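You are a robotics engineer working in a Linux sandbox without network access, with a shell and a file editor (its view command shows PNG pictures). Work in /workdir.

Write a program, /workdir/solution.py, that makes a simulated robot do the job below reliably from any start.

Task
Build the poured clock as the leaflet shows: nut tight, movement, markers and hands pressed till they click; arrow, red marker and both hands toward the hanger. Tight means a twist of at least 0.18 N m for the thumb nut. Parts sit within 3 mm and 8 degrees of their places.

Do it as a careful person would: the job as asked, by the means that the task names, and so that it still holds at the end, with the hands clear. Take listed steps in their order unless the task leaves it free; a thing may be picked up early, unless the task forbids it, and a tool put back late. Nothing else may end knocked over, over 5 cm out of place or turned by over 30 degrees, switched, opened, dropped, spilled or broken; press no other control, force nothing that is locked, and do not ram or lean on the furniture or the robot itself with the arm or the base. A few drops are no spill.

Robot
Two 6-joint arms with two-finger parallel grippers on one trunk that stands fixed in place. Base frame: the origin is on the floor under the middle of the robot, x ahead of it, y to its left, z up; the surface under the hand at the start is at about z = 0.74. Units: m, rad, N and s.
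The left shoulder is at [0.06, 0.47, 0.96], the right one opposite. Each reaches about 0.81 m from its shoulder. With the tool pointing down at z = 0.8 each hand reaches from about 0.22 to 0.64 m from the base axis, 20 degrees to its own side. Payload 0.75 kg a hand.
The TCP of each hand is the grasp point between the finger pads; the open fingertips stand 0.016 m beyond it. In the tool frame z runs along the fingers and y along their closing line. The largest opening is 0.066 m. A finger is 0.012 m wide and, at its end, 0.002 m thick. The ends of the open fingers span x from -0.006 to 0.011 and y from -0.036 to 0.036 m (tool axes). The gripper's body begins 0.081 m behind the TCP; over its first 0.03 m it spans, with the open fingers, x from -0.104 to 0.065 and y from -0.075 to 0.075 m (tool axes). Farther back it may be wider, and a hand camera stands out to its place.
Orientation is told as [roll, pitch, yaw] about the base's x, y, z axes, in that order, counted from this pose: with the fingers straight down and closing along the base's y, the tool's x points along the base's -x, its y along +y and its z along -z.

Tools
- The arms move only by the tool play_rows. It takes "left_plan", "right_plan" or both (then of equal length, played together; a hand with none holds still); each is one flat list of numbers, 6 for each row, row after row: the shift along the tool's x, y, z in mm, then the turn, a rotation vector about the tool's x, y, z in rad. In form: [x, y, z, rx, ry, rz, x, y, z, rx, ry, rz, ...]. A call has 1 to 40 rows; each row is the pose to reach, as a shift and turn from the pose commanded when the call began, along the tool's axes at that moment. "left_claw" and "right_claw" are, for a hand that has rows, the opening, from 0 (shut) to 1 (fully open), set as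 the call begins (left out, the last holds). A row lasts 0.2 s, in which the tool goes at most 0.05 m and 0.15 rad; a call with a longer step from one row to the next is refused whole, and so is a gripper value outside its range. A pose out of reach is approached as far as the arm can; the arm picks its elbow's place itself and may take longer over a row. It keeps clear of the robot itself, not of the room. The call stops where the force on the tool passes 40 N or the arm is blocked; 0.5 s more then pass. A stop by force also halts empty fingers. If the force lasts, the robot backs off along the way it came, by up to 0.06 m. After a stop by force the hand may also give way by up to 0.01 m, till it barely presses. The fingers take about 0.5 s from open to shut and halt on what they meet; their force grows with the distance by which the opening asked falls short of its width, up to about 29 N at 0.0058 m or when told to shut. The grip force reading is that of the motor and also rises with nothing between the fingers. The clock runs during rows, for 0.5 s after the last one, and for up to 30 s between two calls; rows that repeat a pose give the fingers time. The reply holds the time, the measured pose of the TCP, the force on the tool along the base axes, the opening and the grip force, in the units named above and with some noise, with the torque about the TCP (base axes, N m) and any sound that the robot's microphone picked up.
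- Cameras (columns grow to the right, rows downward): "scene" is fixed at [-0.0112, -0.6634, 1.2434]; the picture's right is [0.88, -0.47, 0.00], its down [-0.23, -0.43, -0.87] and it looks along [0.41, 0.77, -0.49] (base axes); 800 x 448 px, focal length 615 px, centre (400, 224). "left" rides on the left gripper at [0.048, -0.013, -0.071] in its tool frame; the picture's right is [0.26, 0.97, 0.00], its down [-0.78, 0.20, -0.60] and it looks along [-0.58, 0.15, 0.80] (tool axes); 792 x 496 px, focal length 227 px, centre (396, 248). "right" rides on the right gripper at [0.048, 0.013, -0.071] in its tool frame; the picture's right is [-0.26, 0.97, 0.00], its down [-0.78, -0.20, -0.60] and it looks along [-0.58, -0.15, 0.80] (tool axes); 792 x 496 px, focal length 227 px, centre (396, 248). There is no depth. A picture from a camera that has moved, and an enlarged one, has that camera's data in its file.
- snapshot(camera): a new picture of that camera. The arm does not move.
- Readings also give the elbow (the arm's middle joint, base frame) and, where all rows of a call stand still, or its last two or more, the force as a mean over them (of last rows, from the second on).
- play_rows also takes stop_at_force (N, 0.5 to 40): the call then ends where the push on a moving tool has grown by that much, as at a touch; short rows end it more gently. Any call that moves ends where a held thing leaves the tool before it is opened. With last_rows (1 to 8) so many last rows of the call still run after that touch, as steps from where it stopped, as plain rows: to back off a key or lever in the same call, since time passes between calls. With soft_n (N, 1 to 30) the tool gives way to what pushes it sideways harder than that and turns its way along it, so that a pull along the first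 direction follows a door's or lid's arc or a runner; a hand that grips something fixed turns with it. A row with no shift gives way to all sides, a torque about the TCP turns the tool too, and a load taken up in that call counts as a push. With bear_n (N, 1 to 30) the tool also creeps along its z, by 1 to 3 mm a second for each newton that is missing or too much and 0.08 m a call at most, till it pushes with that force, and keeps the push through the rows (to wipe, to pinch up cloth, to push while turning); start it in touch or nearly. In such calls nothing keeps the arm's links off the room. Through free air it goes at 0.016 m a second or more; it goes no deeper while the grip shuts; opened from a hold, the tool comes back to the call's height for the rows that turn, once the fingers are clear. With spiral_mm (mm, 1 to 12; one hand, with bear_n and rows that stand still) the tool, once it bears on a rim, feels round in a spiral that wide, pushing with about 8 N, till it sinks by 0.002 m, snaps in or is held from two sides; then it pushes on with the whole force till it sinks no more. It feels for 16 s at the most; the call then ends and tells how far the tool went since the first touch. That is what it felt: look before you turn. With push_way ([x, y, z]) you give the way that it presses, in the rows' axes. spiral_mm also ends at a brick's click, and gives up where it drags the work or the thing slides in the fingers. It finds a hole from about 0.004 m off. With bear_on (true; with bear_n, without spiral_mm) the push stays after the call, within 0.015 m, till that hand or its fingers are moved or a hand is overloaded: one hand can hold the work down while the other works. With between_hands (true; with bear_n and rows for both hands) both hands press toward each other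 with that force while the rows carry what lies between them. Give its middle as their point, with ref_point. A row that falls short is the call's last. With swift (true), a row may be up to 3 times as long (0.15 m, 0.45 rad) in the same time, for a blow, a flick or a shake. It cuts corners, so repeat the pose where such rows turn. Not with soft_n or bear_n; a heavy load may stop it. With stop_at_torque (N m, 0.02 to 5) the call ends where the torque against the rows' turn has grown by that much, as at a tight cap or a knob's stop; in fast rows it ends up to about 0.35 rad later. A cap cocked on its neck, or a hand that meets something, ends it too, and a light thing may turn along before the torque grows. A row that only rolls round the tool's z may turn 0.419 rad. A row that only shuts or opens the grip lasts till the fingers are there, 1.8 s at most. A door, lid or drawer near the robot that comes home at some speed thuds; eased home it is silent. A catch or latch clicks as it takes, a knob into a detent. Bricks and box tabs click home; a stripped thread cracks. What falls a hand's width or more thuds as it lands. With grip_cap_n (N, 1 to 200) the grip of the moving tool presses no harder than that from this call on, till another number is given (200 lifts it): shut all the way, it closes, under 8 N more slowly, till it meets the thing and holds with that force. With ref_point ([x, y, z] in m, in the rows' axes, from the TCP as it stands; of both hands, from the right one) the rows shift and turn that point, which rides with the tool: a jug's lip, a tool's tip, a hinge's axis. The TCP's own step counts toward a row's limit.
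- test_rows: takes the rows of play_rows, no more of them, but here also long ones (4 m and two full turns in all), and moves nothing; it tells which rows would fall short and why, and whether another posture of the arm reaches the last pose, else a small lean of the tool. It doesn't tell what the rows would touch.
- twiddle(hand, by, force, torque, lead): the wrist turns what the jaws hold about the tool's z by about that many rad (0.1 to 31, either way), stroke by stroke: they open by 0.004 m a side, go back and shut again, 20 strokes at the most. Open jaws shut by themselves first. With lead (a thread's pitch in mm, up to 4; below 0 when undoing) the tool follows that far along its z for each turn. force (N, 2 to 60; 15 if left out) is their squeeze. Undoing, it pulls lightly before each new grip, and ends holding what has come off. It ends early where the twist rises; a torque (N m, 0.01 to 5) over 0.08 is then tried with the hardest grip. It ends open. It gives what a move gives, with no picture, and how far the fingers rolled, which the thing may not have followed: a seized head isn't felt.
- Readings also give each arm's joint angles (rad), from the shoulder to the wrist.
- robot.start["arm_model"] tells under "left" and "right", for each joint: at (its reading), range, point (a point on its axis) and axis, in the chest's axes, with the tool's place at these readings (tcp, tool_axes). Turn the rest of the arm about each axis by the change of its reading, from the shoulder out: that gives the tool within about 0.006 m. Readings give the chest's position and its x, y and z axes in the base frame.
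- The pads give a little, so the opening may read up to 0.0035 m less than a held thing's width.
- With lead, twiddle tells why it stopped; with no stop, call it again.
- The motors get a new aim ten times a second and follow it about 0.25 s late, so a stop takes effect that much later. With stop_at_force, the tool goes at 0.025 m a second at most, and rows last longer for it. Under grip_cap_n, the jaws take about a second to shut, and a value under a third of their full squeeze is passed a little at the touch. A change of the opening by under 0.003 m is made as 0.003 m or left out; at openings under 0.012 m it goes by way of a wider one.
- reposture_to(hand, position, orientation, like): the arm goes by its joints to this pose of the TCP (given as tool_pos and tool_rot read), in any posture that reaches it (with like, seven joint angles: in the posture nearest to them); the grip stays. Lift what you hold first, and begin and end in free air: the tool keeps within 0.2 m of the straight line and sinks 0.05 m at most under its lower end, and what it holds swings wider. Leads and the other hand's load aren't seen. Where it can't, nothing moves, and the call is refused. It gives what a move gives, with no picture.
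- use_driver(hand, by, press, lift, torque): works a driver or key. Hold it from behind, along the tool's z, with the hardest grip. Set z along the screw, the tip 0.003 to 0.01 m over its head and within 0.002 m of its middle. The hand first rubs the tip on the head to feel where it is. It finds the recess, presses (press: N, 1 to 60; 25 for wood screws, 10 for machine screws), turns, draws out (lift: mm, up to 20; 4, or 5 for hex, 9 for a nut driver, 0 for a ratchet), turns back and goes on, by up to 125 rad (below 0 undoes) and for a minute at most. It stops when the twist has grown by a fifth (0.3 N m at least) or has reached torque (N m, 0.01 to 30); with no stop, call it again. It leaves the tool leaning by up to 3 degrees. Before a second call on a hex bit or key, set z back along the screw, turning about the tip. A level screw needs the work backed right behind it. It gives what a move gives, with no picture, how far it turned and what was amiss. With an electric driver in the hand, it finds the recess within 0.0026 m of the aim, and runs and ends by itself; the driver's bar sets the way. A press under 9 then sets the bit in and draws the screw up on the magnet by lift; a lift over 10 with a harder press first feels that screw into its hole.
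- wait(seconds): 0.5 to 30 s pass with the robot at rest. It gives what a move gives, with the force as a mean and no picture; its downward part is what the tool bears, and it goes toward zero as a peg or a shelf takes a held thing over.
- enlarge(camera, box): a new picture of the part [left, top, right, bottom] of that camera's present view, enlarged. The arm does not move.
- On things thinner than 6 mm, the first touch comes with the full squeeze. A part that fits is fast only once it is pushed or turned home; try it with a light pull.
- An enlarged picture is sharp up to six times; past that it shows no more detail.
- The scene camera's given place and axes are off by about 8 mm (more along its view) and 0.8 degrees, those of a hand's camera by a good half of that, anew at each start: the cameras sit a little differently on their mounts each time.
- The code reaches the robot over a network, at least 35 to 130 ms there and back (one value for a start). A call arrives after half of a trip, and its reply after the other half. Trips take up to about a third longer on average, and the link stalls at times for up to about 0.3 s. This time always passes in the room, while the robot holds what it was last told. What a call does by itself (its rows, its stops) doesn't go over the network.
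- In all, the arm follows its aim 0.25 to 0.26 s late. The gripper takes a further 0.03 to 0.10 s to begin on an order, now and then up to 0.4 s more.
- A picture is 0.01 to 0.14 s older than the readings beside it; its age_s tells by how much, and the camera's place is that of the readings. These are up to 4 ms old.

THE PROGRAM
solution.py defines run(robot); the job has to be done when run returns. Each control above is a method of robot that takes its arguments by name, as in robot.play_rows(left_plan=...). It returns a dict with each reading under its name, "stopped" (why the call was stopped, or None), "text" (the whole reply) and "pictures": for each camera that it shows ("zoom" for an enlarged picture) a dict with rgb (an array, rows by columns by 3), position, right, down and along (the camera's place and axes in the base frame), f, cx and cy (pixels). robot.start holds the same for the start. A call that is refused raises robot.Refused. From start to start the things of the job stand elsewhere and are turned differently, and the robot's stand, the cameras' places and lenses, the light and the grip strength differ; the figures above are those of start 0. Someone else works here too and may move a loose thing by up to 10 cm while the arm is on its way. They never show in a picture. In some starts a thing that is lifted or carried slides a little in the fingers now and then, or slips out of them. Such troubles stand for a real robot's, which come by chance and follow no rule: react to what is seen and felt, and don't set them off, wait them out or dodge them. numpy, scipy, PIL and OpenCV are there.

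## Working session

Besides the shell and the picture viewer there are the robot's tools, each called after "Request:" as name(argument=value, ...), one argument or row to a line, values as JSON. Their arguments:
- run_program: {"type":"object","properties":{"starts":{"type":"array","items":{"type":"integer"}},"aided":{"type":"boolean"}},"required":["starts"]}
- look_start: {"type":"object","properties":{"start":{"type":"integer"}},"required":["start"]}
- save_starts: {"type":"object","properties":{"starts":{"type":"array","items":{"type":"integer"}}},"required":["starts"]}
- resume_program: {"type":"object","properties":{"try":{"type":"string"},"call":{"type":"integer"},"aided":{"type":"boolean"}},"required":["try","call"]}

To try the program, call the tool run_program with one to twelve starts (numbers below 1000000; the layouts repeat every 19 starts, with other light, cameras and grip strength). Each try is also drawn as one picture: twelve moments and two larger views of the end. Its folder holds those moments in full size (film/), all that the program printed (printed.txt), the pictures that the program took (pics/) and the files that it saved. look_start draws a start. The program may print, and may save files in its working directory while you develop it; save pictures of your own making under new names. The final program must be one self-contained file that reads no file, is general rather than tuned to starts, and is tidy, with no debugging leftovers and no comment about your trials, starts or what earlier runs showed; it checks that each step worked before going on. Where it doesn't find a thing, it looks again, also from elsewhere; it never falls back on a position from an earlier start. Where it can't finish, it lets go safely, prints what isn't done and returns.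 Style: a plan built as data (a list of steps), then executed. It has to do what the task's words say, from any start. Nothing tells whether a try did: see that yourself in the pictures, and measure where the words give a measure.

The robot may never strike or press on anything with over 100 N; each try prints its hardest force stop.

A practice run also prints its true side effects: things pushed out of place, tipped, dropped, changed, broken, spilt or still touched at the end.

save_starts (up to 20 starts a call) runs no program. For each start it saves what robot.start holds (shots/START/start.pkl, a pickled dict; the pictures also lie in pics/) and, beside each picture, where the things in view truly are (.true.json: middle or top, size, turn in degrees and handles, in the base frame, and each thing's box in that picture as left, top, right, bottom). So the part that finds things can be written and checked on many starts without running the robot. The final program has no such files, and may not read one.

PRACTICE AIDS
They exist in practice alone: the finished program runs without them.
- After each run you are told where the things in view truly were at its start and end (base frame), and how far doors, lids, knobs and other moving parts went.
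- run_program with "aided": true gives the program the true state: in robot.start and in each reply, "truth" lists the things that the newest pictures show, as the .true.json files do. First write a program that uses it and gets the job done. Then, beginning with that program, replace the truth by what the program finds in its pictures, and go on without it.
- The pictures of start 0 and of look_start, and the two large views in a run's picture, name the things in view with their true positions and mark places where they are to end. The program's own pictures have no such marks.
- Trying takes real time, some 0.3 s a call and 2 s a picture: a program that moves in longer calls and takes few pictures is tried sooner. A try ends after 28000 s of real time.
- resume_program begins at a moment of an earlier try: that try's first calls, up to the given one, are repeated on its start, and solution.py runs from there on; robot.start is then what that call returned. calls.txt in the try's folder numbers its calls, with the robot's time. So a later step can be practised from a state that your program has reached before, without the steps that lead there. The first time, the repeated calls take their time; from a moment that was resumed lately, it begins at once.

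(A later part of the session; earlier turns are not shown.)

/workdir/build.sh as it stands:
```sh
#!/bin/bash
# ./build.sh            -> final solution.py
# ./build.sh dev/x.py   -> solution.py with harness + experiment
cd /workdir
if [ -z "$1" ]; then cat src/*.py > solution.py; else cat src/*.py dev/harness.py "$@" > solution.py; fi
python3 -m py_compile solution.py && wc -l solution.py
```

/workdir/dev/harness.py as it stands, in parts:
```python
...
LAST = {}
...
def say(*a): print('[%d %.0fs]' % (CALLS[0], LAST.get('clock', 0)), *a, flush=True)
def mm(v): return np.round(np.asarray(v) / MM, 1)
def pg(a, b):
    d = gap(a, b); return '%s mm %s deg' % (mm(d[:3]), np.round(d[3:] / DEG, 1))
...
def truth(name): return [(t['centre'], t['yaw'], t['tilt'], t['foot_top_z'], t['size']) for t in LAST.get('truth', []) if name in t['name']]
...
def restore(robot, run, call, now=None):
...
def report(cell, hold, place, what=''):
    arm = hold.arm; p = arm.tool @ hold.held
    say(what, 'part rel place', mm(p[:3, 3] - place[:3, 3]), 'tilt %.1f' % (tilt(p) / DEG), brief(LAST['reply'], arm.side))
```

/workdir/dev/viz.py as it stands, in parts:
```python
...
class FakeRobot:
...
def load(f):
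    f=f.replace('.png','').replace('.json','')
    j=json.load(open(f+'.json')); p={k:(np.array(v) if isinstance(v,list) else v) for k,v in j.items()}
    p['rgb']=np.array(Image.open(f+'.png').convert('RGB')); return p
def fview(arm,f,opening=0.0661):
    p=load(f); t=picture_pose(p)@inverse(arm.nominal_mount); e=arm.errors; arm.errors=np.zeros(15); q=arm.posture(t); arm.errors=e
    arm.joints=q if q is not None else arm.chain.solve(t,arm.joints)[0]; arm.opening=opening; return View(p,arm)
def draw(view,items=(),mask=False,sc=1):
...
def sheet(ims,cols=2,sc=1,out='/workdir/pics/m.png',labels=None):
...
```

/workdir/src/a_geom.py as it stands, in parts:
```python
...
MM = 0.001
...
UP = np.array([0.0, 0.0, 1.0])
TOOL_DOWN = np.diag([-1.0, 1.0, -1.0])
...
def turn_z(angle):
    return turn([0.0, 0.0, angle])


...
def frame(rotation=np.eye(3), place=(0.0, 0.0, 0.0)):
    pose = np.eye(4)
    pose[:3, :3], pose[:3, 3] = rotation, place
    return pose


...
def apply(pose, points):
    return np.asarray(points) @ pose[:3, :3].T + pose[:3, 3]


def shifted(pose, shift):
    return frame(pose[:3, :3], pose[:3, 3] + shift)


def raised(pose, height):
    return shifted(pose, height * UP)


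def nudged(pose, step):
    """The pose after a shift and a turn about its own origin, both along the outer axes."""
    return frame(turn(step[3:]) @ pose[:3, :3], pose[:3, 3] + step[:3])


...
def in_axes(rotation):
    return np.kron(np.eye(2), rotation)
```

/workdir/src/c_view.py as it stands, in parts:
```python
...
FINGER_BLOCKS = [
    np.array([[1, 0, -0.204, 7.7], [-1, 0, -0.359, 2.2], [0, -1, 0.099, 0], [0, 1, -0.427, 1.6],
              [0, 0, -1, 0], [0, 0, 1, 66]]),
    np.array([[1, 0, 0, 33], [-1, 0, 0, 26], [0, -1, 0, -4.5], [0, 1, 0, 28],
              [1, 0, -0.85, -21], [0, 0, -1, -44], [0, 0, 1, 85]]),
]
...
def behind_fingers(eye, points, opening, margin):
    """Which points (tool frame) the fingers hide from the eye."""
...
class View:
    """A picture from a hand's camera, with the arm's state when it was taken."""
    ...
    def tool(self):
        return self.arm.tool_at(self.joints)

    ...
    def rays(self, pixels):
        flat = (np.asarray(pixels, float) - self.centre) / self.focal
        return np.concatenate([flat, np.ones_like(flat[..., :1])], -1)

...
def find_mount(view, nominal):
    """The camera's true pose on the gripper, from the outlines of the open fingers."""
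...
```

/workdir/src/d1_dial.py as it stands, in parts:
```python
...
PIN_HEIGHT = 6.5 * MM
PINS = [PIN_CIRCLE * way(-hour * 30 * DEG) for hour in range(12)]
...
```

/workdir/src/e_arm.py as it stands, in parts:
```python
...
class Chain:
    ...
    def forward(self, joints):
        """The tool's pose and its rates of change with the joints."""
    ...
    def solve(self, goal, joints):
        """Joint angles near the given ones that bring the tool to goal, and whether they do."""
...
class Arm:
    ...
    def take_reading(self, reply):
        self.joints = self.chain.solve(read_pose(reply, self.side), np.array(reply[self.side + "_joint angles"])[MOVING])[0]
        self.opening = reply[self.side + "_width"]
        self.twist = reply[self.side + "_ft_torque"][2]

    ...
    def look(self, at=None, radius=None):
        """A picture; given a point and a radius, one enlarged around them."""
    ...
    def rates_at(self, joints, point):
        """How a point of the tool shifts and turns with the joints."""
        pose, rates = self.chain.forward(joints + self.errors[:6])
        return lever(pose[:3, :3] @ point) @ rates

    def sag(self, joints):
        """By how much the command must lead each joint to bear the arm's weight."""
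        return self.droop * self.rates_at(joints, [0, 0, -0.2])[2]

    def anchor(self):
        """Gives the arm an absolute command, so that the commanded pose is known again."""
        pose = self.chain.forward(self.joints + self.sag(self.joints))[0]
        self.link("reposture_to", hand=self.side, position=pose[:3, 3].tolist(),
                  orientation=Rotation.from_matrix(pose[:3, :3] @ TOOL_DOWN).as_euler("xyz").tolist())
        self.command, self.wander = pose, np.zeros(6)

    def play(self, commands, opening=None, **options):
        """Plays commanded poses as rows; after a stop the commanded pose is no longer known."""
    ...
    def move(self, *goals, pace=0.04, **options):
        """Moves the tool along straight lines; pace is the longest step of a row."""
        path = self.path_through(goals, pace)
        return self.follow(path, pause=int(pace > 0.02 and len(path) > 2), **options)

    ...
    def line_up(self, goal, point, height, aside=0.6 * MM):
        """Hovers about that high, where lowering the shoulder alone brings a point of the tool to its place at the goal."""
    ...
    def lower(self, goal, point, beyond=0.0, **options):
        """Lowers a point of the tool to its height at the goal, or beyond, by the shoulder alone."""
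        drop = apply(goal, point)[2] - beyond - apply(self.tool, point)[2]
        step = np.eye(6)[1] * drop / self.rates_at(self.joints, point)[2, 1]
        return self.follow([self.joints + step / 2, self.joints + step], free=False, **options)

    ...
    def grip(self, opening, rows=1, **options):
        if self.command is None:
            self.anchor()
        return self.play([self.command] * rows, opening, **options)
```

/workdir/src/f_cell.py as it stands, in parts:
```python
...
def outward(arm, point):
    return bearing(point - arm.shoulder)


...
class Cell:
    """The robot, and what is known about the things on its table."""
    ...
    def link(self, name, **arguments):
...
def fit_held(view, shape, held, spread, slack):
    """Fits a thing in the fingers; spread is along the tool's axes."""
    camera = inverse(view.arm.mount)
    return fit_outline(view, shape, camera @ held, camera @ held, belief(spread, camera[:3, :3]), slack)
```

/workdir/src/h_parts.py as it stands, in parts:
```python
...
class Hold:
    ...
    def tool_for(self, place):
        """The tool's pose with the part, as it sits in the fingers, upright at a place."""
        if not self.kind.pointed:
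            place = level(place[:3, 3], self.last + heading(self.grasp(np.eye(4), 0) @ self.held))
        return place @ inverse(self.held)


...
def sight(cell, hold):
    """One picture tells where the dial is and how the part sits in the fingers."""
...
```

View /workdir/pics/m.png

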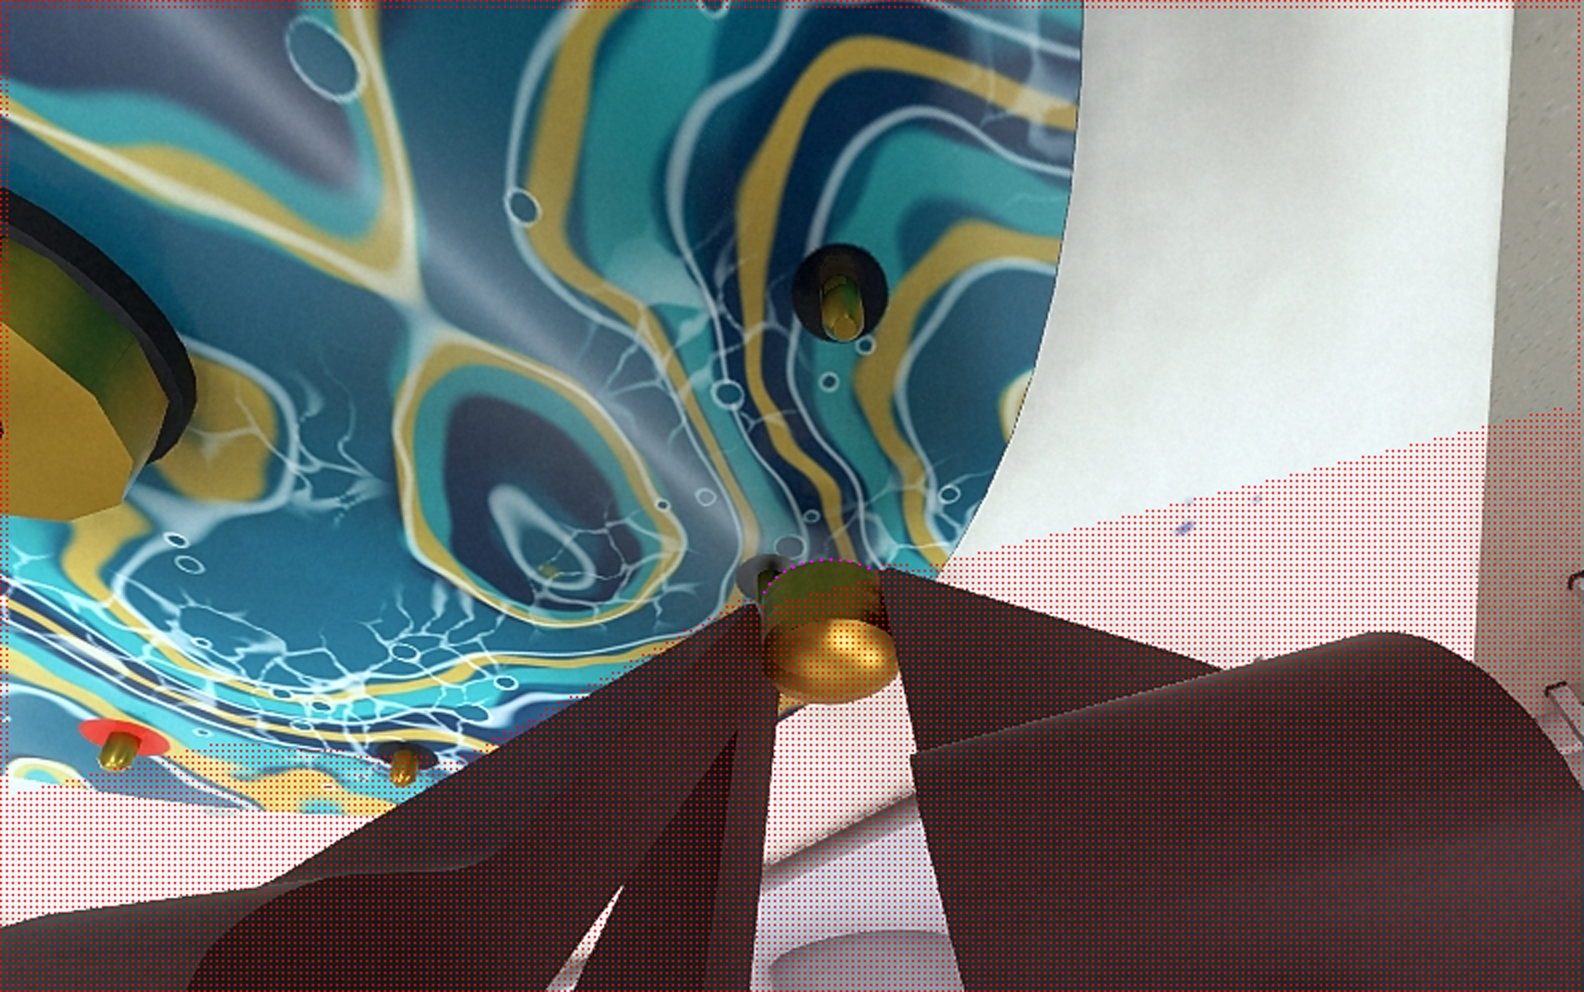

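```bash
cd /workdir && cat > dev/t2.py <<'EOF'
exec(open('/workdir/dev/viz.py').read()); exec(open('/workdir/dev/harness.py').read())
from scipy.optimize import minimize
robot=FakeRobot(0)
cell=restore(robot,'024_start0',229)
items=[(cell.right,'runs/024_start0/pics/272_zoom',.0157),(cell.right,'runs/024_start0/pics/266_zoom',.031),(cell.right,'runs/017_start0/pics/137_zoom',.0661),(cell.right,'runs/019_start0/pics/167_zoom',.040),(cell.right,'runs/019_start0/pics/174_zoom',.0246)]
views=[fview(a,f,o) for a,f,o in items]
for n in (1,2,3,5,7,9):
    rb=FakeRobot(n); c=Cell(rb)
    for a in c.arms:
        v=View(rb.start['pictures'][a.side],a); a.mount,q=find_mount(v,a.nominal_mount); views.append(v)
data=[]
for v in views:
    g=np.mgrid[0:v.size[0]:6,v.size[1]//3:v.size[1]:6].reshape(2,-1).T; c=v.image[g[:,1],g[:,0]]
    dark=(c.max(1)<85)&(c.max(1)-c.min(1)<14)
    pts=apply(v.arm.mount,v.rays(g)*0.3); near=np.abs(v.rays(g)).max(1)<1.2
    data.append((v.arm.mount[:3,3],pts[near],v.opening,dark[near]))
B0=FINGER_BLOCKS[0]
def blk(p): return np.array([[1,0,0,p[0]],[-1,0,0,26],[0,-1,0,-p[1]],[0,1,-p[6],p[2]],[1,0,-p[3],-p[4]],[0,0,-1,-p[5]],[0,0,1,85]])
def cost(p):
    FINGER_BLOCKS[1]=blk(p); t=0
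    for eye,pts,o,dark in data:
        h=behind_fingers(eye,pts,o,0.0); t+=2*(dark&~h).sum()+(h&~dark).sum()
    return t
best=None
for p0 in ([33,4.5,28,.85,21,44,0],[27,6,28,.6,15,44,0],[30,6,10,.85,28,50,.3]):
    p0=np.array(p0,float); r=minimize(cost,p0,method='Nelder-Mead',options=dict(maxfev=500,initial_simplex=np.vstack([p0,p0+np.diag([-4,2,-3,-.1,4,4,.1])])))
    print(cost(p0),r.fun,r.x)
    if best is None or r.fun<best.fun: best=r
cost(best.x)
sheet([draw(v,mask=True) for v in views[:9]],3,.65)
EOF
ls runs/019_start0/pics; python3 dev/t2.py
```

```text
165_zoom.json
165_zoom.png
167_zoom.json
167_zoom.png
174_zoom.json
174_zoom.png
177_zoom.json
177_zoom.png
181_zoom.json
181_zoom.png
9982 5627.0 [25.7715  7.7547 46.6753  0.7863 22.8303 58.6243  0.12  ]
6634 5693.0 [26.7263  7.7934 30.9968  0.6378 14.3977 47.52    0.0972]
6155 5565.0 [25.2463  7.7925 11.8921  0.8386 25.8573 52.3057  0.2424]
```

View /workdir/pics/m.png

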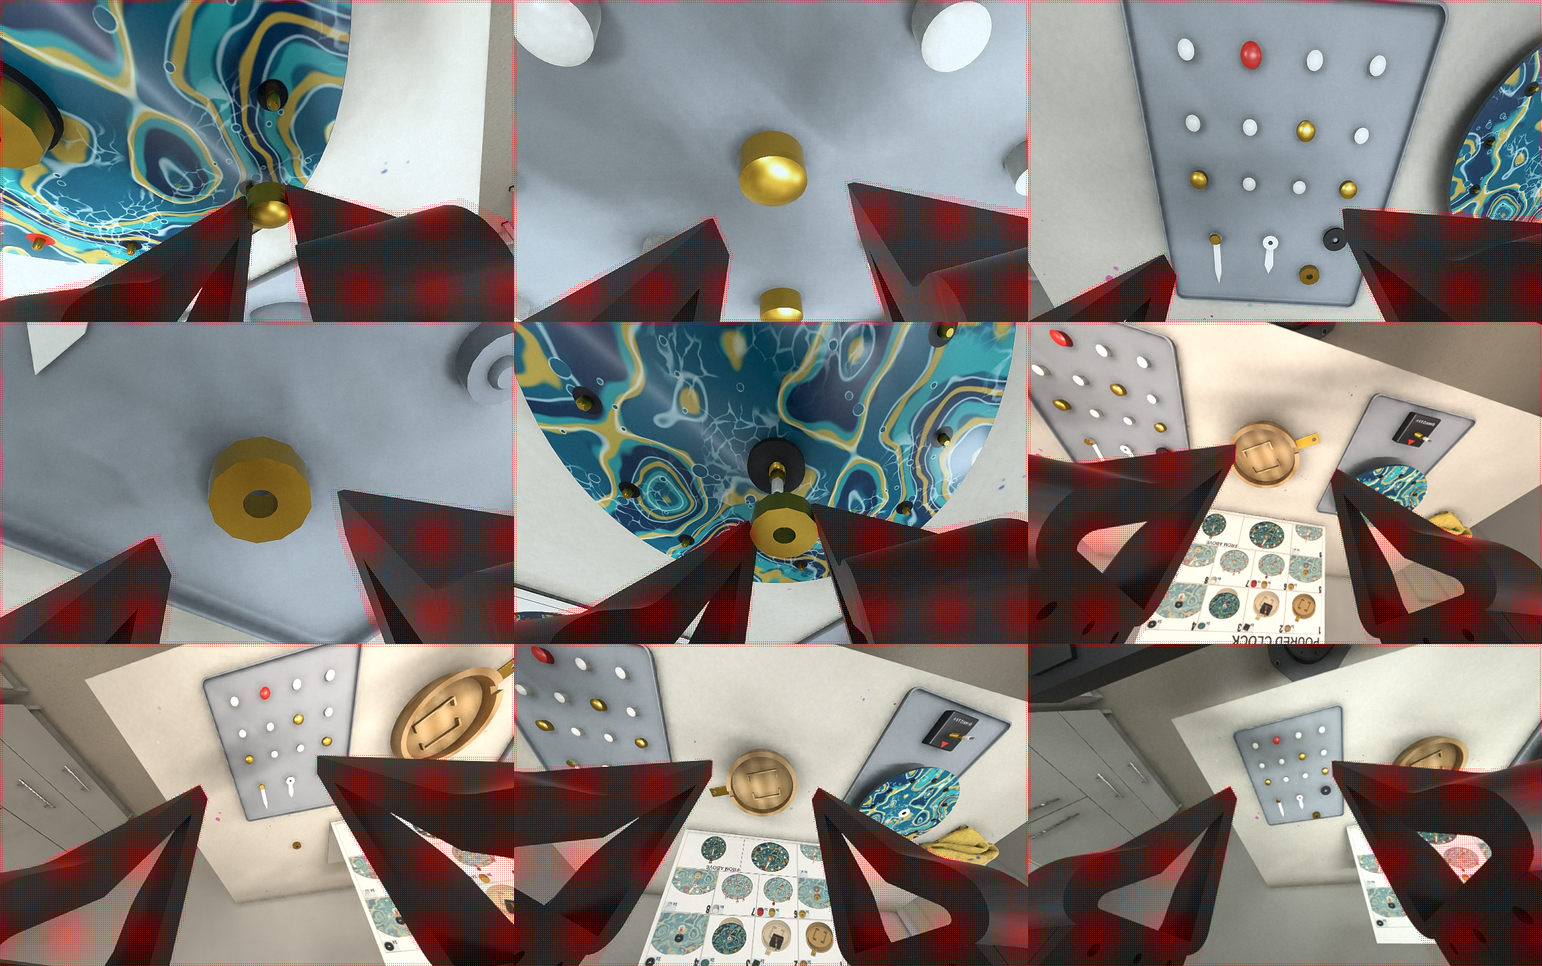

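```bash
cd /workdir && python3 - <<'EOF'
p='/workdir/src/c_view.py'; s=open(p).read()
s=s.replace('''    np.array([[1, 0, 0, 33], [-1, 0, 0, 26], [0, -1, 0, -4.5], [0, 1, 0, 28],
              [1, 0, -0.85, -21], [0, 0, -1, -44], [0, 0, 1, 85]]),''','''    np.array([[1, 0, 0, 25.3], [-1, 0, 0, 26], [0, -1, 0, -7.8], [0, 1, -0.24, 12.5],
              [1, 0, -0.84, -25.9], [0, 0, -1, -52], [0, 0, 1, 85]]),''')
open(p,'w').write(s)
EOF
cat > dev/t1.py <<'EOF'
exec(open('/workdir/dev/viz.py').read()); exec(open('/workdir/dev/harness.py').read())
robot=FakeRobot(0)
cell=restore(robot,'024_start0',229); arm=cell.right; hold=cell.hold
L=pickle.load(open('runs/024_start0/log.pkl','rb'))
cmd=arm.command; seat=cell.dial@frame(place=PINS[9]); q0=arm.joints
ims=[]
for f in ('272','305','312'):
    v=fview(arm,'runs/024_start0/pics/%s_zoom'%f,0.0157); s=fit_held(v,hold.kind.shape,hold.held,[2,1,1.5,1,6,4],2*MM); print(pg(hold.held,s.in_hand),s.quality,s.count)
    ims.append(draw(v,[(hold.kind.shape,s.local)],sc=4)[950:1550,1350:1950])
sheet(ims,3,.8)
for n,name,a,r in L:
    if n<=229 or name!='play_rows': continue
    row=np.array(a['right_plan'][-6:]); cmd=nudged(cmd,in_axes(cmd[:3,:3])@np.r_[row[:3]*MM,row[3:]])
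    arm.take_reading(r); c=arm.chain.solve(cmd,arm.joints)[0]
    print(n,len(a['right_plan'])//6,'dq',np.round((arm.joints-q0)*1e3,1),'lead',np.round((c-arm.joints-arm.sag(arm.joints))*1e3,1),mm(turn_z(-outward(arm,seat[:3,3]))@((arm.tool@hold.held)[:3,3]-seat[:3,3])),r['right_force'][2]); q0=arm.joints
print(arm.rates_at(arm.joints,hold.held[:3,3])[:3].T@turn_z(outward(arm,seat[:3,3])))
EOF
python3 dev/t1.py
```

```text
[ 0.4  0.3 -0.9] mm [-0.1  1.1  1.5] deg 0.9111111111111111 41
[ 0.4  0.1 -0.8] mm [-0.   0.5  0.3] deg 0.7111111111111111 32
[-0.6  1.   0.3] mm [ 0.4 -3.1 -2.1] deg 0.38461538461538464 20
230 1 dq [ 278.9  880.4 -493.2  107.4 -826.6 -975.9] lead [-13.4  25.2 -24.4   0.9   1.9 -11.5] [ 3.5 -1.  13.9] 1.9
231 1 dq [-0.4 -0.8 -1.  -8.7  5.5 -0.6] lead [ -6.8  10.1 -10.5  -5.5  -0.2  -4.2] [ 2.7 -2.7 14.3] -0.8
232 2 dq [-0.7 12.4  5.4  1.4 -8.7 -1.5] lead [ -4.5  25.8 -13.7  -3.3   8.   -2. ] [ 0.7 -2.9  4.9] 4.1
233 1 dq [  0.4  -6.    3.8  20.9  -7.1 -13.3] lead [ -5.1  -6.2 -11.3   2.9   0.2  -3.2] [2.3 0.6 8.2] -3.4
234 1 dq [ 0.  -0.4 -1.9  0.4 -1.5 10.7] lead [-3.1 -8.3 -6.   2.8 -0.7 -2.5] [3.2 0.7 9.3] -3.7
235 2 dq [-0.2  3.5  6.7 -3.3  1.6  2.1] lead [ -2.   23.3 -10.    3.6  -0.7  -4.9] [0.2 0.2 4.4] 3.5
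236 1 dq [ -0.3 -12.5   7.1  10.5   6.9 -14.2] lead [ -1.6  -5.8 -10.2   2.6   5.5  -2.7] [-0.9  1.8  9.4] -4.5
237 1 dq [ -0.4  -0.2  15.8   4.8 -15.5  -0.5] lead [ -1.    4.6 -20.9  -0.4  10.8   0.5] [-2.5  2.3  5. ] -1.7
238 1 dq [  0.1 -11.7   7.2   5.6  -6.2  -2.4] lead [ -1.3  -2.4 -18.6  -7.    5.7   2.5] [-1.2  3.1 10.6] -2.7
239 1 dq [ 0.2 -0.7  1.8 -1.  -3.6 -5.8] lead [ -1.2   7.9 -14.4 -10.4   0.2   5.9] [-0.9  3.  10.7] -1.0
240 1 dq [ -0.2  -0.1  -1.4 -11.6   2.2  10.8] lead [ -0.6   6.4 -12.7  -2.1  -7.5   3. ] [-1.1  1.  11. ] -1.0
241 2 dq [ 0.4  4.6 -2.3 -4.  -2.8  2.9] lead [-1.1 26.8 -8.7  2.2  1.3 -3. ] [-0.7  0.6  9. ] 2.6
242 1 dq [ 0.2  0.3 -6.8 -0.6 13.9 -2.9] lead [ -0.8   4.2  -3.2 -10.6 -15.2   2.8] [-1.5  0.7 10.2] -0.9
243 1 dq [ 0.1 -1.4 -4.1 -4.3 -0.6 -0.6] lead [ -0.6   4.9  -0.6 -11.1 -16.1  10.3] [ 0.1  0.  12.6] -0.7
244 1 dq [ -0.1   1.2  -2.5 -10.   -4.9  12.9] lead [-0.4  2.2  0.9 -3.9 -9.8  2. ] [ 1.5 -1.7 13.2] -1.4
245 1 dq [ 0.5 -1.1  7.1  5.4 -1.8 -1.7] lead [-1.   4.3 -5.8 -1.1  1.2 -7.8] [ 0.  -0.4 11.4] -1.6
246 2 dq [ 0.6  3.7 12.9 -3.9 -8.9  2.5] lead [ -1.   26.  -14.2   1.2   5.7  -4.2] [-2.8 -0.6  5. ] 3.6
247 1 dq [  0.6 -11.9  17.1  -2.5 -24.5   0.7] lead [ -0.9  -2.7 -18.3  -5.7   3.1  -2.3] [-0.9 -0.8  8.5] -3.9
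248 1 dq [ -0.2  -0.9   2.8  -9.4 -10.2  -3. ] lead [ -0.    7.1 -11.1   1.8  -1.2  -6.2] [ 0.4 -2.5  9. ] -1.4
249 1 dq [  1.   18.2 -62.6   9.5  73.3  -0. ] lead [ -6.5  26.9 -24.1   2.   -0.1  -1.7] [ 1.3  0.  14. ] 1.4
250 1 dq [ -0.2  -0.2  14.2  -0.9 -20.3  -0.1] lead [ -1.1  30.8 -26.6  -9.3  10.1   6.9] [ 1.2 -0.4 10.5] 2.4
251 1 dq [ -0.5   2.    5.8 -13.7  -4.7   4.9] lead [ -0.6  13.2 -23.2   0.9   6.7  -3.7] [-0.1 -2.9  7.4] -1.0
252 2 dq [ 0.7 -0.6  8.7  0.6 -3.2  2.7] lead [ -1.5  29.9 -23.9  -0.3   9.6  -2.2] [-2.  -2.2  4.9] 3.6
253 1 dq [ 1.3 -2.7 -3.2 12.1 -3.6  0.1] lead [ -2.1  -7.4 -11.2   4.9  -0.2 -10.7] [0.4 0.5 8.3] -3.1
254 1 dq [ 0.3 -6.7 13.5  2.5 -8.5 -4.7] lead [ -0.9  -2.4 -20.1  -6.    8.4   0.9] [-0.8  1.1  8.4] -2.7
255 1 dq [ -0.   -1.1   4.1 -11.1  -7.4   0. ] lead [ -0.5   8.8 -15.7   0.9   5.4  -3.4] [-0.4 -0.8  8.2] -1.0
256 1 dq [ 0.5  1.7 -3.7  9.5  1.5  0.2] lead [-0.9 -8.5 -9.2 -1.  -1.1 -3.1] [0.2 1.  8.4] -3.4
257 1 dq [-0.2 -1.7  3.2 -9.8  7.2 -1.2] lead [ -0.2   6.  -11.2  -0.4  -8.1  -1.3] [-2.  -0.5  7.6] -1.7
258 2 dq [ 0.3  0.9  7.2  2.6 -9.1  1.4] lead [ -0.5  26.4 -15.1  -2.2   6.9  -3.1] [-2.4  0.   5.2] 3.0
260 1 dq [ 0.1 -1.   2.8 -0.2  0.2  0.2] lead [-0.3 30.7  7.5 -2.7 11.5 -1.7] [-3.1  0.1  4.8] 7.3
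261 1 dq [ 1.3 -1.2 10.9 -5.3  6.3 -1.4] lead [-1.5 43.2  7.8 -0.4 17.2  0. ] [-7.5  0.3  1.1] 13.2
262 1 dq [ 0.6 -3.7  7.3 -7.7  2.9  3.2] lead [-0.8 57.6 19.3  0.8 31.  -4.4] [-9.8 -0.5  0.5] 15.9
263 1 dq [-0.8 -1.5  8.7  0.9 13.1 -3.8] lead [ 0.6 67.5 25.7 -7.4 31.3  2.7] [-14.9  -0.6  -2.7] 20.0
264 1 dq [-0.  -0.9 -0.2 -2.3  6.9  1.9] lead [-0.2 78.5 42.1 -6.  45.8 -2.9] [-16.1  -0.9  -2.6] 25.0
265 1 dq [ 0.5 -0.1 -1.2 -0.1  9.3  0.9] lead [-0.7 89.6 50.8 -8.6 53.1 -1.8] [-17.6  -0.5  -2.8] 27.7
[[ 0.0232  0.6334  0.    ]
 [-0.189   0.0077 -0.6338]
 [-0.3147  0.0129 -0.355 ]
 [ 0.0077  0.1647  0.0025]
 [-0.206   0.0111 -0.0754]
 [-0.0003  0.0029 -0.0001]]
```

View /workdir/pics/m.png

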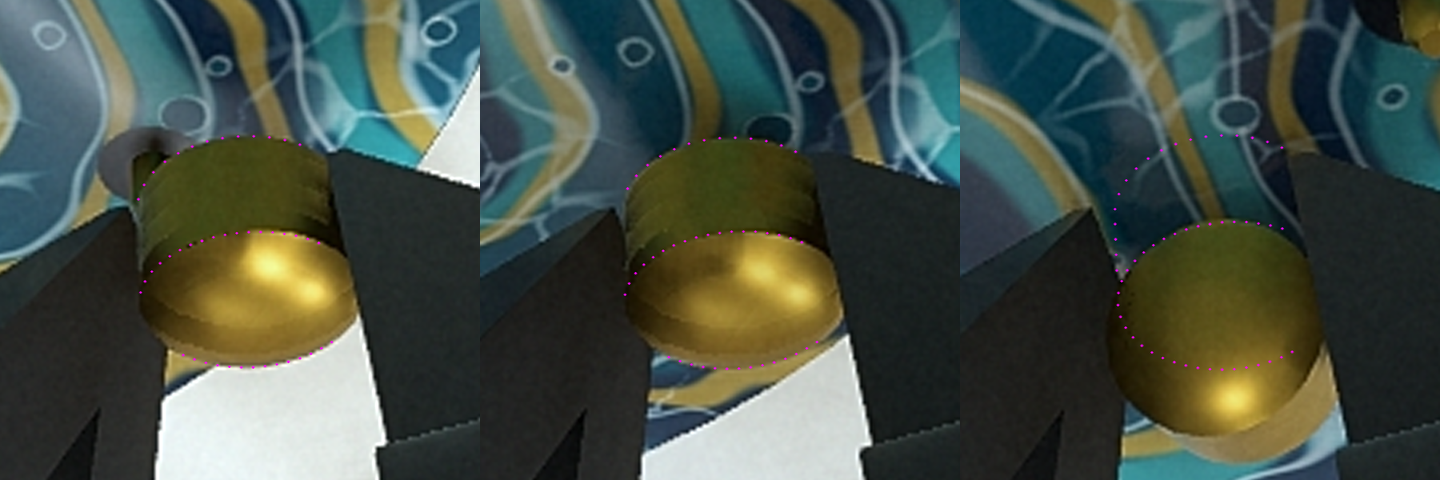

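```bash
cd /workdir && cat > dev/t3.py <<'EOF'
exec(open('/workdir/dev/viz.py').read()); exec(open('/workdir/dev/harness.py').read())
robot=FakeRobot(0)
cell=restore(robot,'024_start0',229); arm=cell.right; hold=cell.hold
L=pickle.load(open('runs/024_start0/log.pkl','rb'))
cmd=arm.command
for n,name,a,r in L:
    if n<=229 or name!='play_rows': continue
    row=np.array(a['right_plan'][-6:]); cmd=nudged(cmd,in_axes(cmd[:3,:3])@np.r_[row[:3]*MM,row[3:]])
    arm.take_reading(r); c=arm.chain.solve(cmd,arm.joints)[0]
    pose,J=arm.chain.forward(arm.joints)
    tau=-J.T@np.r_[r['right_force'],r['right_ft_torque']]
    lead=c-arm.joints-arm.sag(arm.joints); off=tau/arm.STIFFNESS-lead
    d=in_axes(pose[:3,:3].T)@J@off
    print(n,'tau/K',np.round(tau/arm.STIFFNESS*1e3,1),'off',np.round(off*1e3,1),'cart',np.round(d*1e3,1),'row',np.round(row*[1,1,1,1e3,1e3,1e3],0))
EOF
python3 dev/t3.py | sed 's/  */ /g' | column -t | cut -c1-220
```

```text
bash: column: command not found
```

```bash
cd /workdir && python3 dev/t3.py | cut -c1-220
```

```text
230 tau/K [ -4.   -2.2 -10.7   1.  -53.8  -2. ] off [  9.4 -27.4  13.7   0.  -55.7   9.5] cart [-16.8   5.6 -11.    2.6 -68.5  -0.1] row [-10. -15.  -2.   5. -35.  12.]
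231 tau/K [ 7.1 -1.9 -1.4 -0.4 -1.1 -7. ] off [ 13.9 -11.9   9.1   5.1  -0.9  -2.8] cart [ -1.7  10.   -3.7  -9.3  -3.5 -12.2] row [-1.  2. -5.  8.  2. -9.]
232 tau/K [ -5.    8.5   4.  -13.4  -3.   -4.7] off [ -0.4 -17.3  17.6 -10.1 -11.1  -2.8] cart [-2.  -1.6 -5.2  8.8 -9.9 -9.1] row [13.  1. 15. -5. 30.  4.]
233 tau/K [ 2.5 -0.7 10.7 -6.7 56.7 -3.2] off [ 7.7  5.5 22.  -9.6 56.5  0.1] cart [ 22.4   4.7   8.1  -4.2  84.8 -10.9] row [-16.   4. -19. -17. -49.   1.]
234 tau/K [-1.3 -1.2 10.5 -7.3 57.5  4. ] off [  1.9   7.1  16.5 -10.1  58.2   6.6] cart [21.3  0.7  7.4 -0.6 82.3  0.2] row [-0.  1. -0. -1. -1. 10.]
235 tau/K [  5.9   1.9  -8.1  12.3 -46.6   4.8] off [  7.9 -21.4   1.8   8.8 -45.9   9.7] cart [-17.3   6.  -10.4  -4.  -65.3   6.7] row [16. -1. 19.  0. 40.  0.]
236 tau/K [ -2.3  -1.5  12.2 -10.2  69.7  -5.2] off [ -0.6   4.3  22.4 -12.8  64.2  -2.5] cart [23.7 -1.   7.2  0.7 91.4 -8. ] row [-12.   3. -20.  -7. -22.  -9.]
237 tau/K [ 3.8  4.7 16.  -7.5 69.2 -0.4] off [ 4.8  0.1 36.9 -7.1 58.4 -1. ] cart [26.7  3.2  8.3 -5.3 95.8 -6.5] row [ 4. -0.  7. -1.  5.  5.]
238 tau/K [ 8.8  2.2 14.6 -3.  68.6 -0.2] off [10.1  4.5 33.2  4.  62.9 -2.7] cart [ 27.7   8.2  10.1 -16.3 100.3  -5.2] row [ -6.   0.  -8.   3. -20.  -2.]
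239 tau/K [ 3.4  0.1  4.1 -1.7 19.5  0.2] off [ 4.6 -7.8 18.6  8.7 19.2 -5.7] cart [  8.    4.9   0.2 -11.1  29.3  -2.8] row [ 5. -1.  6.  4.  7. -4.]
240 tau/K [  9.2  -4.   -4.6  14.5 -15.2   5.8] off [  9.8 -10.4   8.1  16.6  -7.6   2.8] cart [ -2.8   8.8  -3.2 -15.  -10.7   5. ] row [-2. -0. -1.  3. -6.  5.]
241 tau/K [ 5.7  6.7  5.5 -0.5  9.8  2.1] off [  6.8 -20.1  14.2  -2.7   8.4   5.1] cart [-0.8  4.8 -7.1 -1.7  3.2 -3.5] row [13. -1. 13. -2. 33. -1.]
242 tau/K [ -7.6  -6.3 -10.4  -7.2 -37.1 -11. ] off [ -6.8 -10.6  -7.2   3.4 -21.9 -13.8] cart [-11.5  -4.   -7.4   3.7 -40.1  -6.9] row [-10.  -1. -12.  11. -25.  -9.]
243 tau/K [  1.8  -5.   -8.    6.9 -29.7   3.1] off [  2.4  -9.9  -7.4  18.1 -13.6  -7.2] cart [-10.1   4.1  -6.7 -11.8 -32.2   1.4] row [-1. -1. -1.  4. -3.  3.]
244 tau/K [10.1 -2.5 -0.4 10.3  4.9  2.2] off [10.5 -4.6 -1.3 14.2 14.8  0.2] cart [  0.2   9.3  -2.2 -16.1   8.2  -0.1] row [-1. -0. -1.  2. -1.  2.]
245 tau/K [-2.9 -1.4  2.4 -8.8 17.1 -5.6] off [-1.9 -5.7  8.2 -7.7 15.9  2.3] cart [ 4.3 -1.8 -1.3  4.5 18.7 -1.1] row [ 2.  1.  1. -7. 10. -6.]
246 tau/K [ 15.1   5.9  -0.2  18.5 -15.    6.5] off [ 16.1 -20.1  14.   17.3 -20.7  10.7] cart [ -7.   12.8  -6.7 -16.5 -27.1   7.6] row [12. -1. 14.  0. 25.  7.]
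247 tau/K [  8.2  -1.2  11.8 -12.6  60.4 -10.7] off [ 9.1  1.5 30.1 -6.9 57.3 -8.3] cart [ 24.4   6.    7.5  -6.3  89.5 -19.1] row [-16.  -0. -19.  10. -54.  -7.]
248 tau/K [ 4.2  1.4  7.8 -0.6 36.2  1.9] off [ 4.3 -5.8 18.9 -2.4 37.3  8.1] cart [12.8  3.4  1.2 -4.9 50.6  3.5] row [ 5. -0.  7.  2.  5. -8.]
249 tau/K [ 11.4  -3.6 -12.8  28.  -57.8   7.3] off [ 17.9 -30.5  11.4  26.  -57.8   9. ] cart [-19.8  14.9 -12.8 -19.4 -77.7   8.4] row [ -0.  -1.   3. -11.  35.  13.]
250 tau/K [ 0.8  6.6  5.9 -1.4 12.1  6.2] off [  1.8 -24.2  32.5   7.9   2.   -0.7] cart [ 3.5  2.9 -5.5 -7.1  9.7  3.6] row [ 4.  1.  5.  7.  7. -3.]
251 tau/K [11.7  2.5  9.1  5.8 39.7  0.6] off [ 12.3 -10.7  32.3   4.8  33.1   4.3] cart [ 15.    9.6   1.9 -13.   54.6  -2.2] row [ -4.  -0.  -6.   4. -14.  -8.]
252 tau/K [  8.6   3.7  -5.   15.  -33.9   6.6] off [ 10.2 -26.2  18.9  15.3 -43.4   8.8] cart [-12.    8.4  -9.2 -10.4 -51.2   9.5] row [10. -0. 10. -1. 24.  6.]
253 tau/K [15.8  0.9 13.   4.6 64.4 -4.4] off [17.9  8.3 24.3 -0.3 64.6  6.3] cart [ 26.   12.5  10.4 -14.9  97.8  -7.7] row [-15.   3. -19. -10. -45.   0.]
254 tau/K [18.2  2.3 14.7  4.8 68.7 -5.3] off [19.1  4.7 34.8 10.8 60.3 -6.1] cart [ 27.8  14.9  10.8 -23.6  99.5 -12.9] row [ 1. -0.  0.  5.  4. -0.]
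255 tau/K [18.1  2.9 10.  12.2 42.6  3. ] off [18.6 -5.9 25.8 11.3 37.2  6.3] cart [ 15.1  14.6   3.2 -20.7  56.8  -1.3] row [ 6. -1.  7.  3.  8. -6.]
256 tau/K [-5.8 -1.3  9.5 -3.5 50.5  4.3] off [-4.9  7.2 18.8 -2.5 51.6  7.4] cart [21.  -2.6  7.5 -2.6 77.1 12.1] row [ -6.   1.  -8.  -4. -18.   5.]
257 tau/K [ 11.4  -7.   -9.3  19.5 -28.2   6.4] off [ 11.6 -13.    1.9  19.9 -20.    7.7] cart [ -9.   10.1  -5.9 -16.4 -32.   10.2] row [ 6. -1.  7.  6. 15. -5.]
258 tau/K [18.5  6.7  4.  10.4  2.8 -4. ] off [ 19.  -19.7  19.1  12.6  -4.1  -0.8] cart [ -1.6  14.3  -5.4 -16.4  -4.8  -9.4] row [12. -0. 12. -2. 30.  2.]
260 tau/K [ 4.9 24.5 26.  -9.8 71.8  1.5] off [ 5.2 -6.2 18.4 -7.1 60.2  3.2] cart [17.   3.8  0.9 -4.  72.9 -5.7] row [13.  0.  7. -1. 33.  3.]
261 tau/K [11.8 35.1 27.2 -3.6 54.3  4.4] off [13.3 -8.1 19.3 -3.2 37.1  4.4] cart [11.8  9.1  0.5 -7.6 48.9 -9.3] row [12. -0.  8. -0. 34. -0.]
262 tau/K [17.4 45.9 39.8 -5.5 94.1  3.9] off [ 18.2 -11.7  20.6  -6.2  63.1   8.3] cart [ 16.   12.3  -1.1  -9.7  72.7 -12.2] row [15.  0.  9.  1. 47. -5.]
263 tau/K [  8.2  51.1  36.9 -15.6  65.8   1.5] off [  7.6 -16.4  11.1  -8.1  34.5  -1.1] cart [  4.9   4.7  -5.9  -0.4  30.  -14. ] row [12. -0.  8.  2. 37. -1.]
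264 tau/K [  6.1  66.8  52.2 -34.2 105.7  -4.2] off [  6.3 -11.7  10.  -28.2  59.8  -1.3] cart [ 11.7   1.4  -3.7  12.   60.4 -26.3] row [15. -0.  9. -3. 48. -2.]
265 tau/K [  8.2  80.8  71.8 -43.2 171.3  -6.2] off [  8.9  -8.7  21.  -34.6 118.2  -4.4] cart [ 28.9   3.2   0.4   9.1 132.9 -35.1] row [10. -0.  7. -1. 35.  1.]
```

```bash
cd /workdir && cat > dev/x12.py <<'EOF'
def experiment(robot):
    cell = restore(robot, '024_start0', 229); arm = cell.right; hold = cell.hold; seat = lambda: cell.dial @ frame(place=PINS[9])
    sight(cell, hold); point = hold.held[:3, 3]
    goal = hold.tool_for(shifted(seat(), np.r_[1.5 * MM, 0, PIN_HEIGHT]))
    arm.line_up(goal, point, 4 * MM, 1 * MM); report(cell, hold, seat(), 'lined')
    arm.lower(goal, point, 3 * MM); report(cell, hold, seat(), '   down')
    r = arm.play([arm.command] * 2, bear_n=15, spiral_mm=3, push_way=(arm.tool[:3, :3].T @ -UP).tolist()); report(cell, hold, seat(), 'spiral')
    print({k: v for k, v in r.items() if not k.startswith(('left', 'chest', 'truth', 'pictures', 'text'))}); say(truth('quarter'), truth('poured'))
    try: sight(cell, hold)
    except Trouble as t: say(t)
    report(cell, hold, seat())
    arm.anchor(); arm.grip(0.031); arm.move(raised(arm.tool, 0.03)); arm.look(seat()[:3, 3], 0.03); say(truth('quarter'))
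EOF
./build.sh dev/x12.py
```

```text
1529 solution.py
```

Request:
resume_program(
  try="024_start0",
  call=229,
  aided=true,
)

```text
start 0: the program ran to its end; ended at 314 s after 10 calls; force stops 0; side effects: none; picture: runs/025_start0/film.png
truly, at the start (base frame, m): clock case middle [0.391, 0.11, 0.753], turned -78.0 degrees; poured dial middle [0.447, 0.381, 0.792], turned -81.0 degrees; rubber washer middle [0.442, -0.126, 0.754], turned 89.0 degrees; clock movement middle [0.291, 0.356, 0.771], turned -81.0 degrees; thumb nut middle [0.496, -0.149, 0.748], turned -31.0 degrees; twelve marker middle [0.285, -0.224, 0.75], turned 89.0 degrees; hour marker middle [0.334, -0.277, 0.75], turned 89.0 degrees; hour marker middle [0.287, -0.12, 0.75], turned 89.0 degrees; quarter marker middle [0.336, -0.173, 0.75], turned 89.0 degrees; hour marker middle [0.385, -0.226, 0.75], turned 89.0 degrees; hour marker middle [0.284, -0.276, 0.75], turned 89.0 degrees; quarter marker middle [0.387, -0.122, 0.75], turned 89.0 degrees; hour marker middle [0.286, -0.172, 0.75], turned 89.0 degrees; hour marker middle [0.335, -0.225, 0.75], turned 89.0 degrees; quarter marker middle [0.384, -0.278, 0.75], turned 89.0 degrees; hour marker middle [0.337, -0.121, 0.75], turned 89.0 degrees
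truly, at the end (base frame, m): clock case middle [0.357, 0.072, 0.753], turned -69.0 degrees; poured dial middle [0.334, 0.063, 0.77], turned -69.0 degrees; rubber washer middle [0.335, 0.064, 0.774], turned 90.0 degrees; clock movement middle [0.33, 0.062, 0.775], turned -69.0 degrees; thumb nut middle [0.335, 0.063, 0.78], turned -68.0 degrees; twelve marker middle [0.285, -0.224, 0.75], turned 89.0 degrees; hour marker middle [0.334, -0.277, 0.75], turned 89.0 degrees; hour marker middle [0.287, -0.12, 0.75], turned 89.0 degrees; quarter marker middle [0.307, 0.136, 0.779], turned 99.0 degrees; hour marker middle [0.385, -0.226, 0.75], turned 89.0 degrees; hour marker middle [0.284, -0.276, 0.75], turned 89.0 degrees; quarter marker middle [0.387, -0.122, 0.75], turned 89.0 degrees; hour marker middle [0.286, -0.172, 0.75], turned 89.0 degrees; hour marker middle [0.335, -0.225, 0.75], turned 89.0 degrees; quarter marker middle [0.384, -0.278, 0.75], turned 89.0 degrees; hour marker middle [0.337, -0.121, 0.75], turned 89.0 degrees
[230 0s]   sight: held [ 0.2  0.1 -0.5] mm [-0.1  0.1  0.6] deg 0.91 41 | dial ('[ 0.3 -0.5 -0.1] mm [-0. -0. -0.] deg', 180)
[232 293s] lined part rel place [ 2.6  1.2 11.6] tilt 0.5 F[4.1, 7.1, -2.1] T[0.1, 0.0, 0.01] w15.7 g29 
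[233 294s]    down part rel place [ 1.  -0.7  6.9] tilt 0.1 F[0.5, 2.1, 3.4] T[-0.1, 0.04, -0.04] w15.7 g29 
[234 311s] spiral part rel place [0.4 1.8 0.3] tilt 1.9 F[2.5, 12.9, 5.9] T[0.03, 0.05, 0.06] w15.7 g29 the right tool went since the first touch: [0.0001, 0.0003, -0.0004]
{'stopped': None, 'clock': 311.4, 'right_tool_pos': [0.3102, 0.1269, 0.7947], 'right_tool_rot': [0.061, -0.448, 1.208], 'right_force': [2.5, 12.9, 5.9], 'right_mean force': [-1.8, -1.37, 9.94], 'right_ft_torque': [0.03, 0.05, 0.06], 'right_width': 0.0157, 'right_gripper_force': 29.3, 'right_joint angles': [1.147, 0.969, 0.0, 0.965, 0.127, 0.768, -0.148], 'right_elbow': [0.1759, -0.2139, 1.0809], "right joints allow a turn about the tool's z of": [3.142, -2.793], 'the right tool went since the first touch': [0.0001, 0.0003, -0.0004]}
[234 311s] [([0.307, 0.136, 0.779], 99.0, 1, [0.773, 0.784], [0.017, 0.017, 0.011]), ([0.387, -0.122, 0.75], 89.0, 0, [0.744, 0.755], [0.017, 0.017, 0.011]), ([0.384, -0.278, 0.75], 89.0, 0, [0.744, 0.755], [0.017, 0.017, 0.011])] [([0.334, 0.063, 0.77], -69.0, 0, [0.761, 0.778], [0.2, 0.2, 0.017])]
[235 311s]   sight: held [ 0.1  0.1 -0.3] mm [-0.1  0.9  0. ] deg 0.91 41 | dial ('[-6.5 -1.1 -0. ] mm [-0.1 -0.  -5.1] deg', 151)
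[235 311s]  part rel place [0.3 0.1 0.7] tilt 1.1 F[2.5, 12.9, 5.9] T[0.03, 0.05, 0.06] w15.7 g29 the right tool went since the first touch: [0.0001, 0.0003, -0.0004]
[239 314s] [([0.307, 0.136, 0.779], 99.0, 0, [0.773, 0.785], [0.017, 0.017, 0.011]), ([0.387, -0.122, 0.75], 89.0, 0, [0.744, 0.755], [0.017, 0.017, 0.011]), ([0.384, -0.278, 0.75], 89.0, 0, [0.744, 0.755], [0.017, 0.017, 0.011])]
[239 314s] end; real 65 s
```

```bash
cd /workdir
cat > dev/x13.py <<'EOF'
def experiment(robot):
    cell = restore(robot, '024_start0', 229); arm = cell.right
    arm.move(raised(arm.tool, 0.02)); c = arm.chain.solve(arm.command, arm.joints)[0]
    def rep(c):
        pose = arm.chain.forward(c)[0]
        cell.link("reposture_to", hand=arm.side, position=pose[:3, 3].tolist(), orientation=Rotation.from_matrix(pose[:3, :3] @ TOOL_DOWN).as_euler("xyz").tolist()); arm.command = pose
    def row(c, n=1, **o): arm.play([arm.chain.forward(c)[0]] * n, **o)
    d = np.array([0, 0, 0, 7, 7, 7]) * 0.001; sign = 1
    for name, f, k in (('reposture', rep, 1), ('row', row, 1), ('tiny', row, 0.01), ('zero', row, 0), ('row x4', lambda c: row(c, 4), 1), ('stopforce', lambda c: row(c, stop_at_force=35), 1), ('reposture', rep, 1)):
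        out = []; t = LAST.get('clock', 0)
        for i in range(10):
            c = c + sign * d * k; f(c); out.append((c - arm.joints - arm.sag(arm.joints)) * 1e3)
        out = np.array(out); say(name, 'dt %.2f' % ((LAST['clock'] - t) / 10), 'std', np.round(out[2:].std(0), 1)); print(np.round(out.T, 1))
        if k == 1: sign = -sign
EOF
./build.sh dev/x13.py
```

```text
1531 solution.py
```

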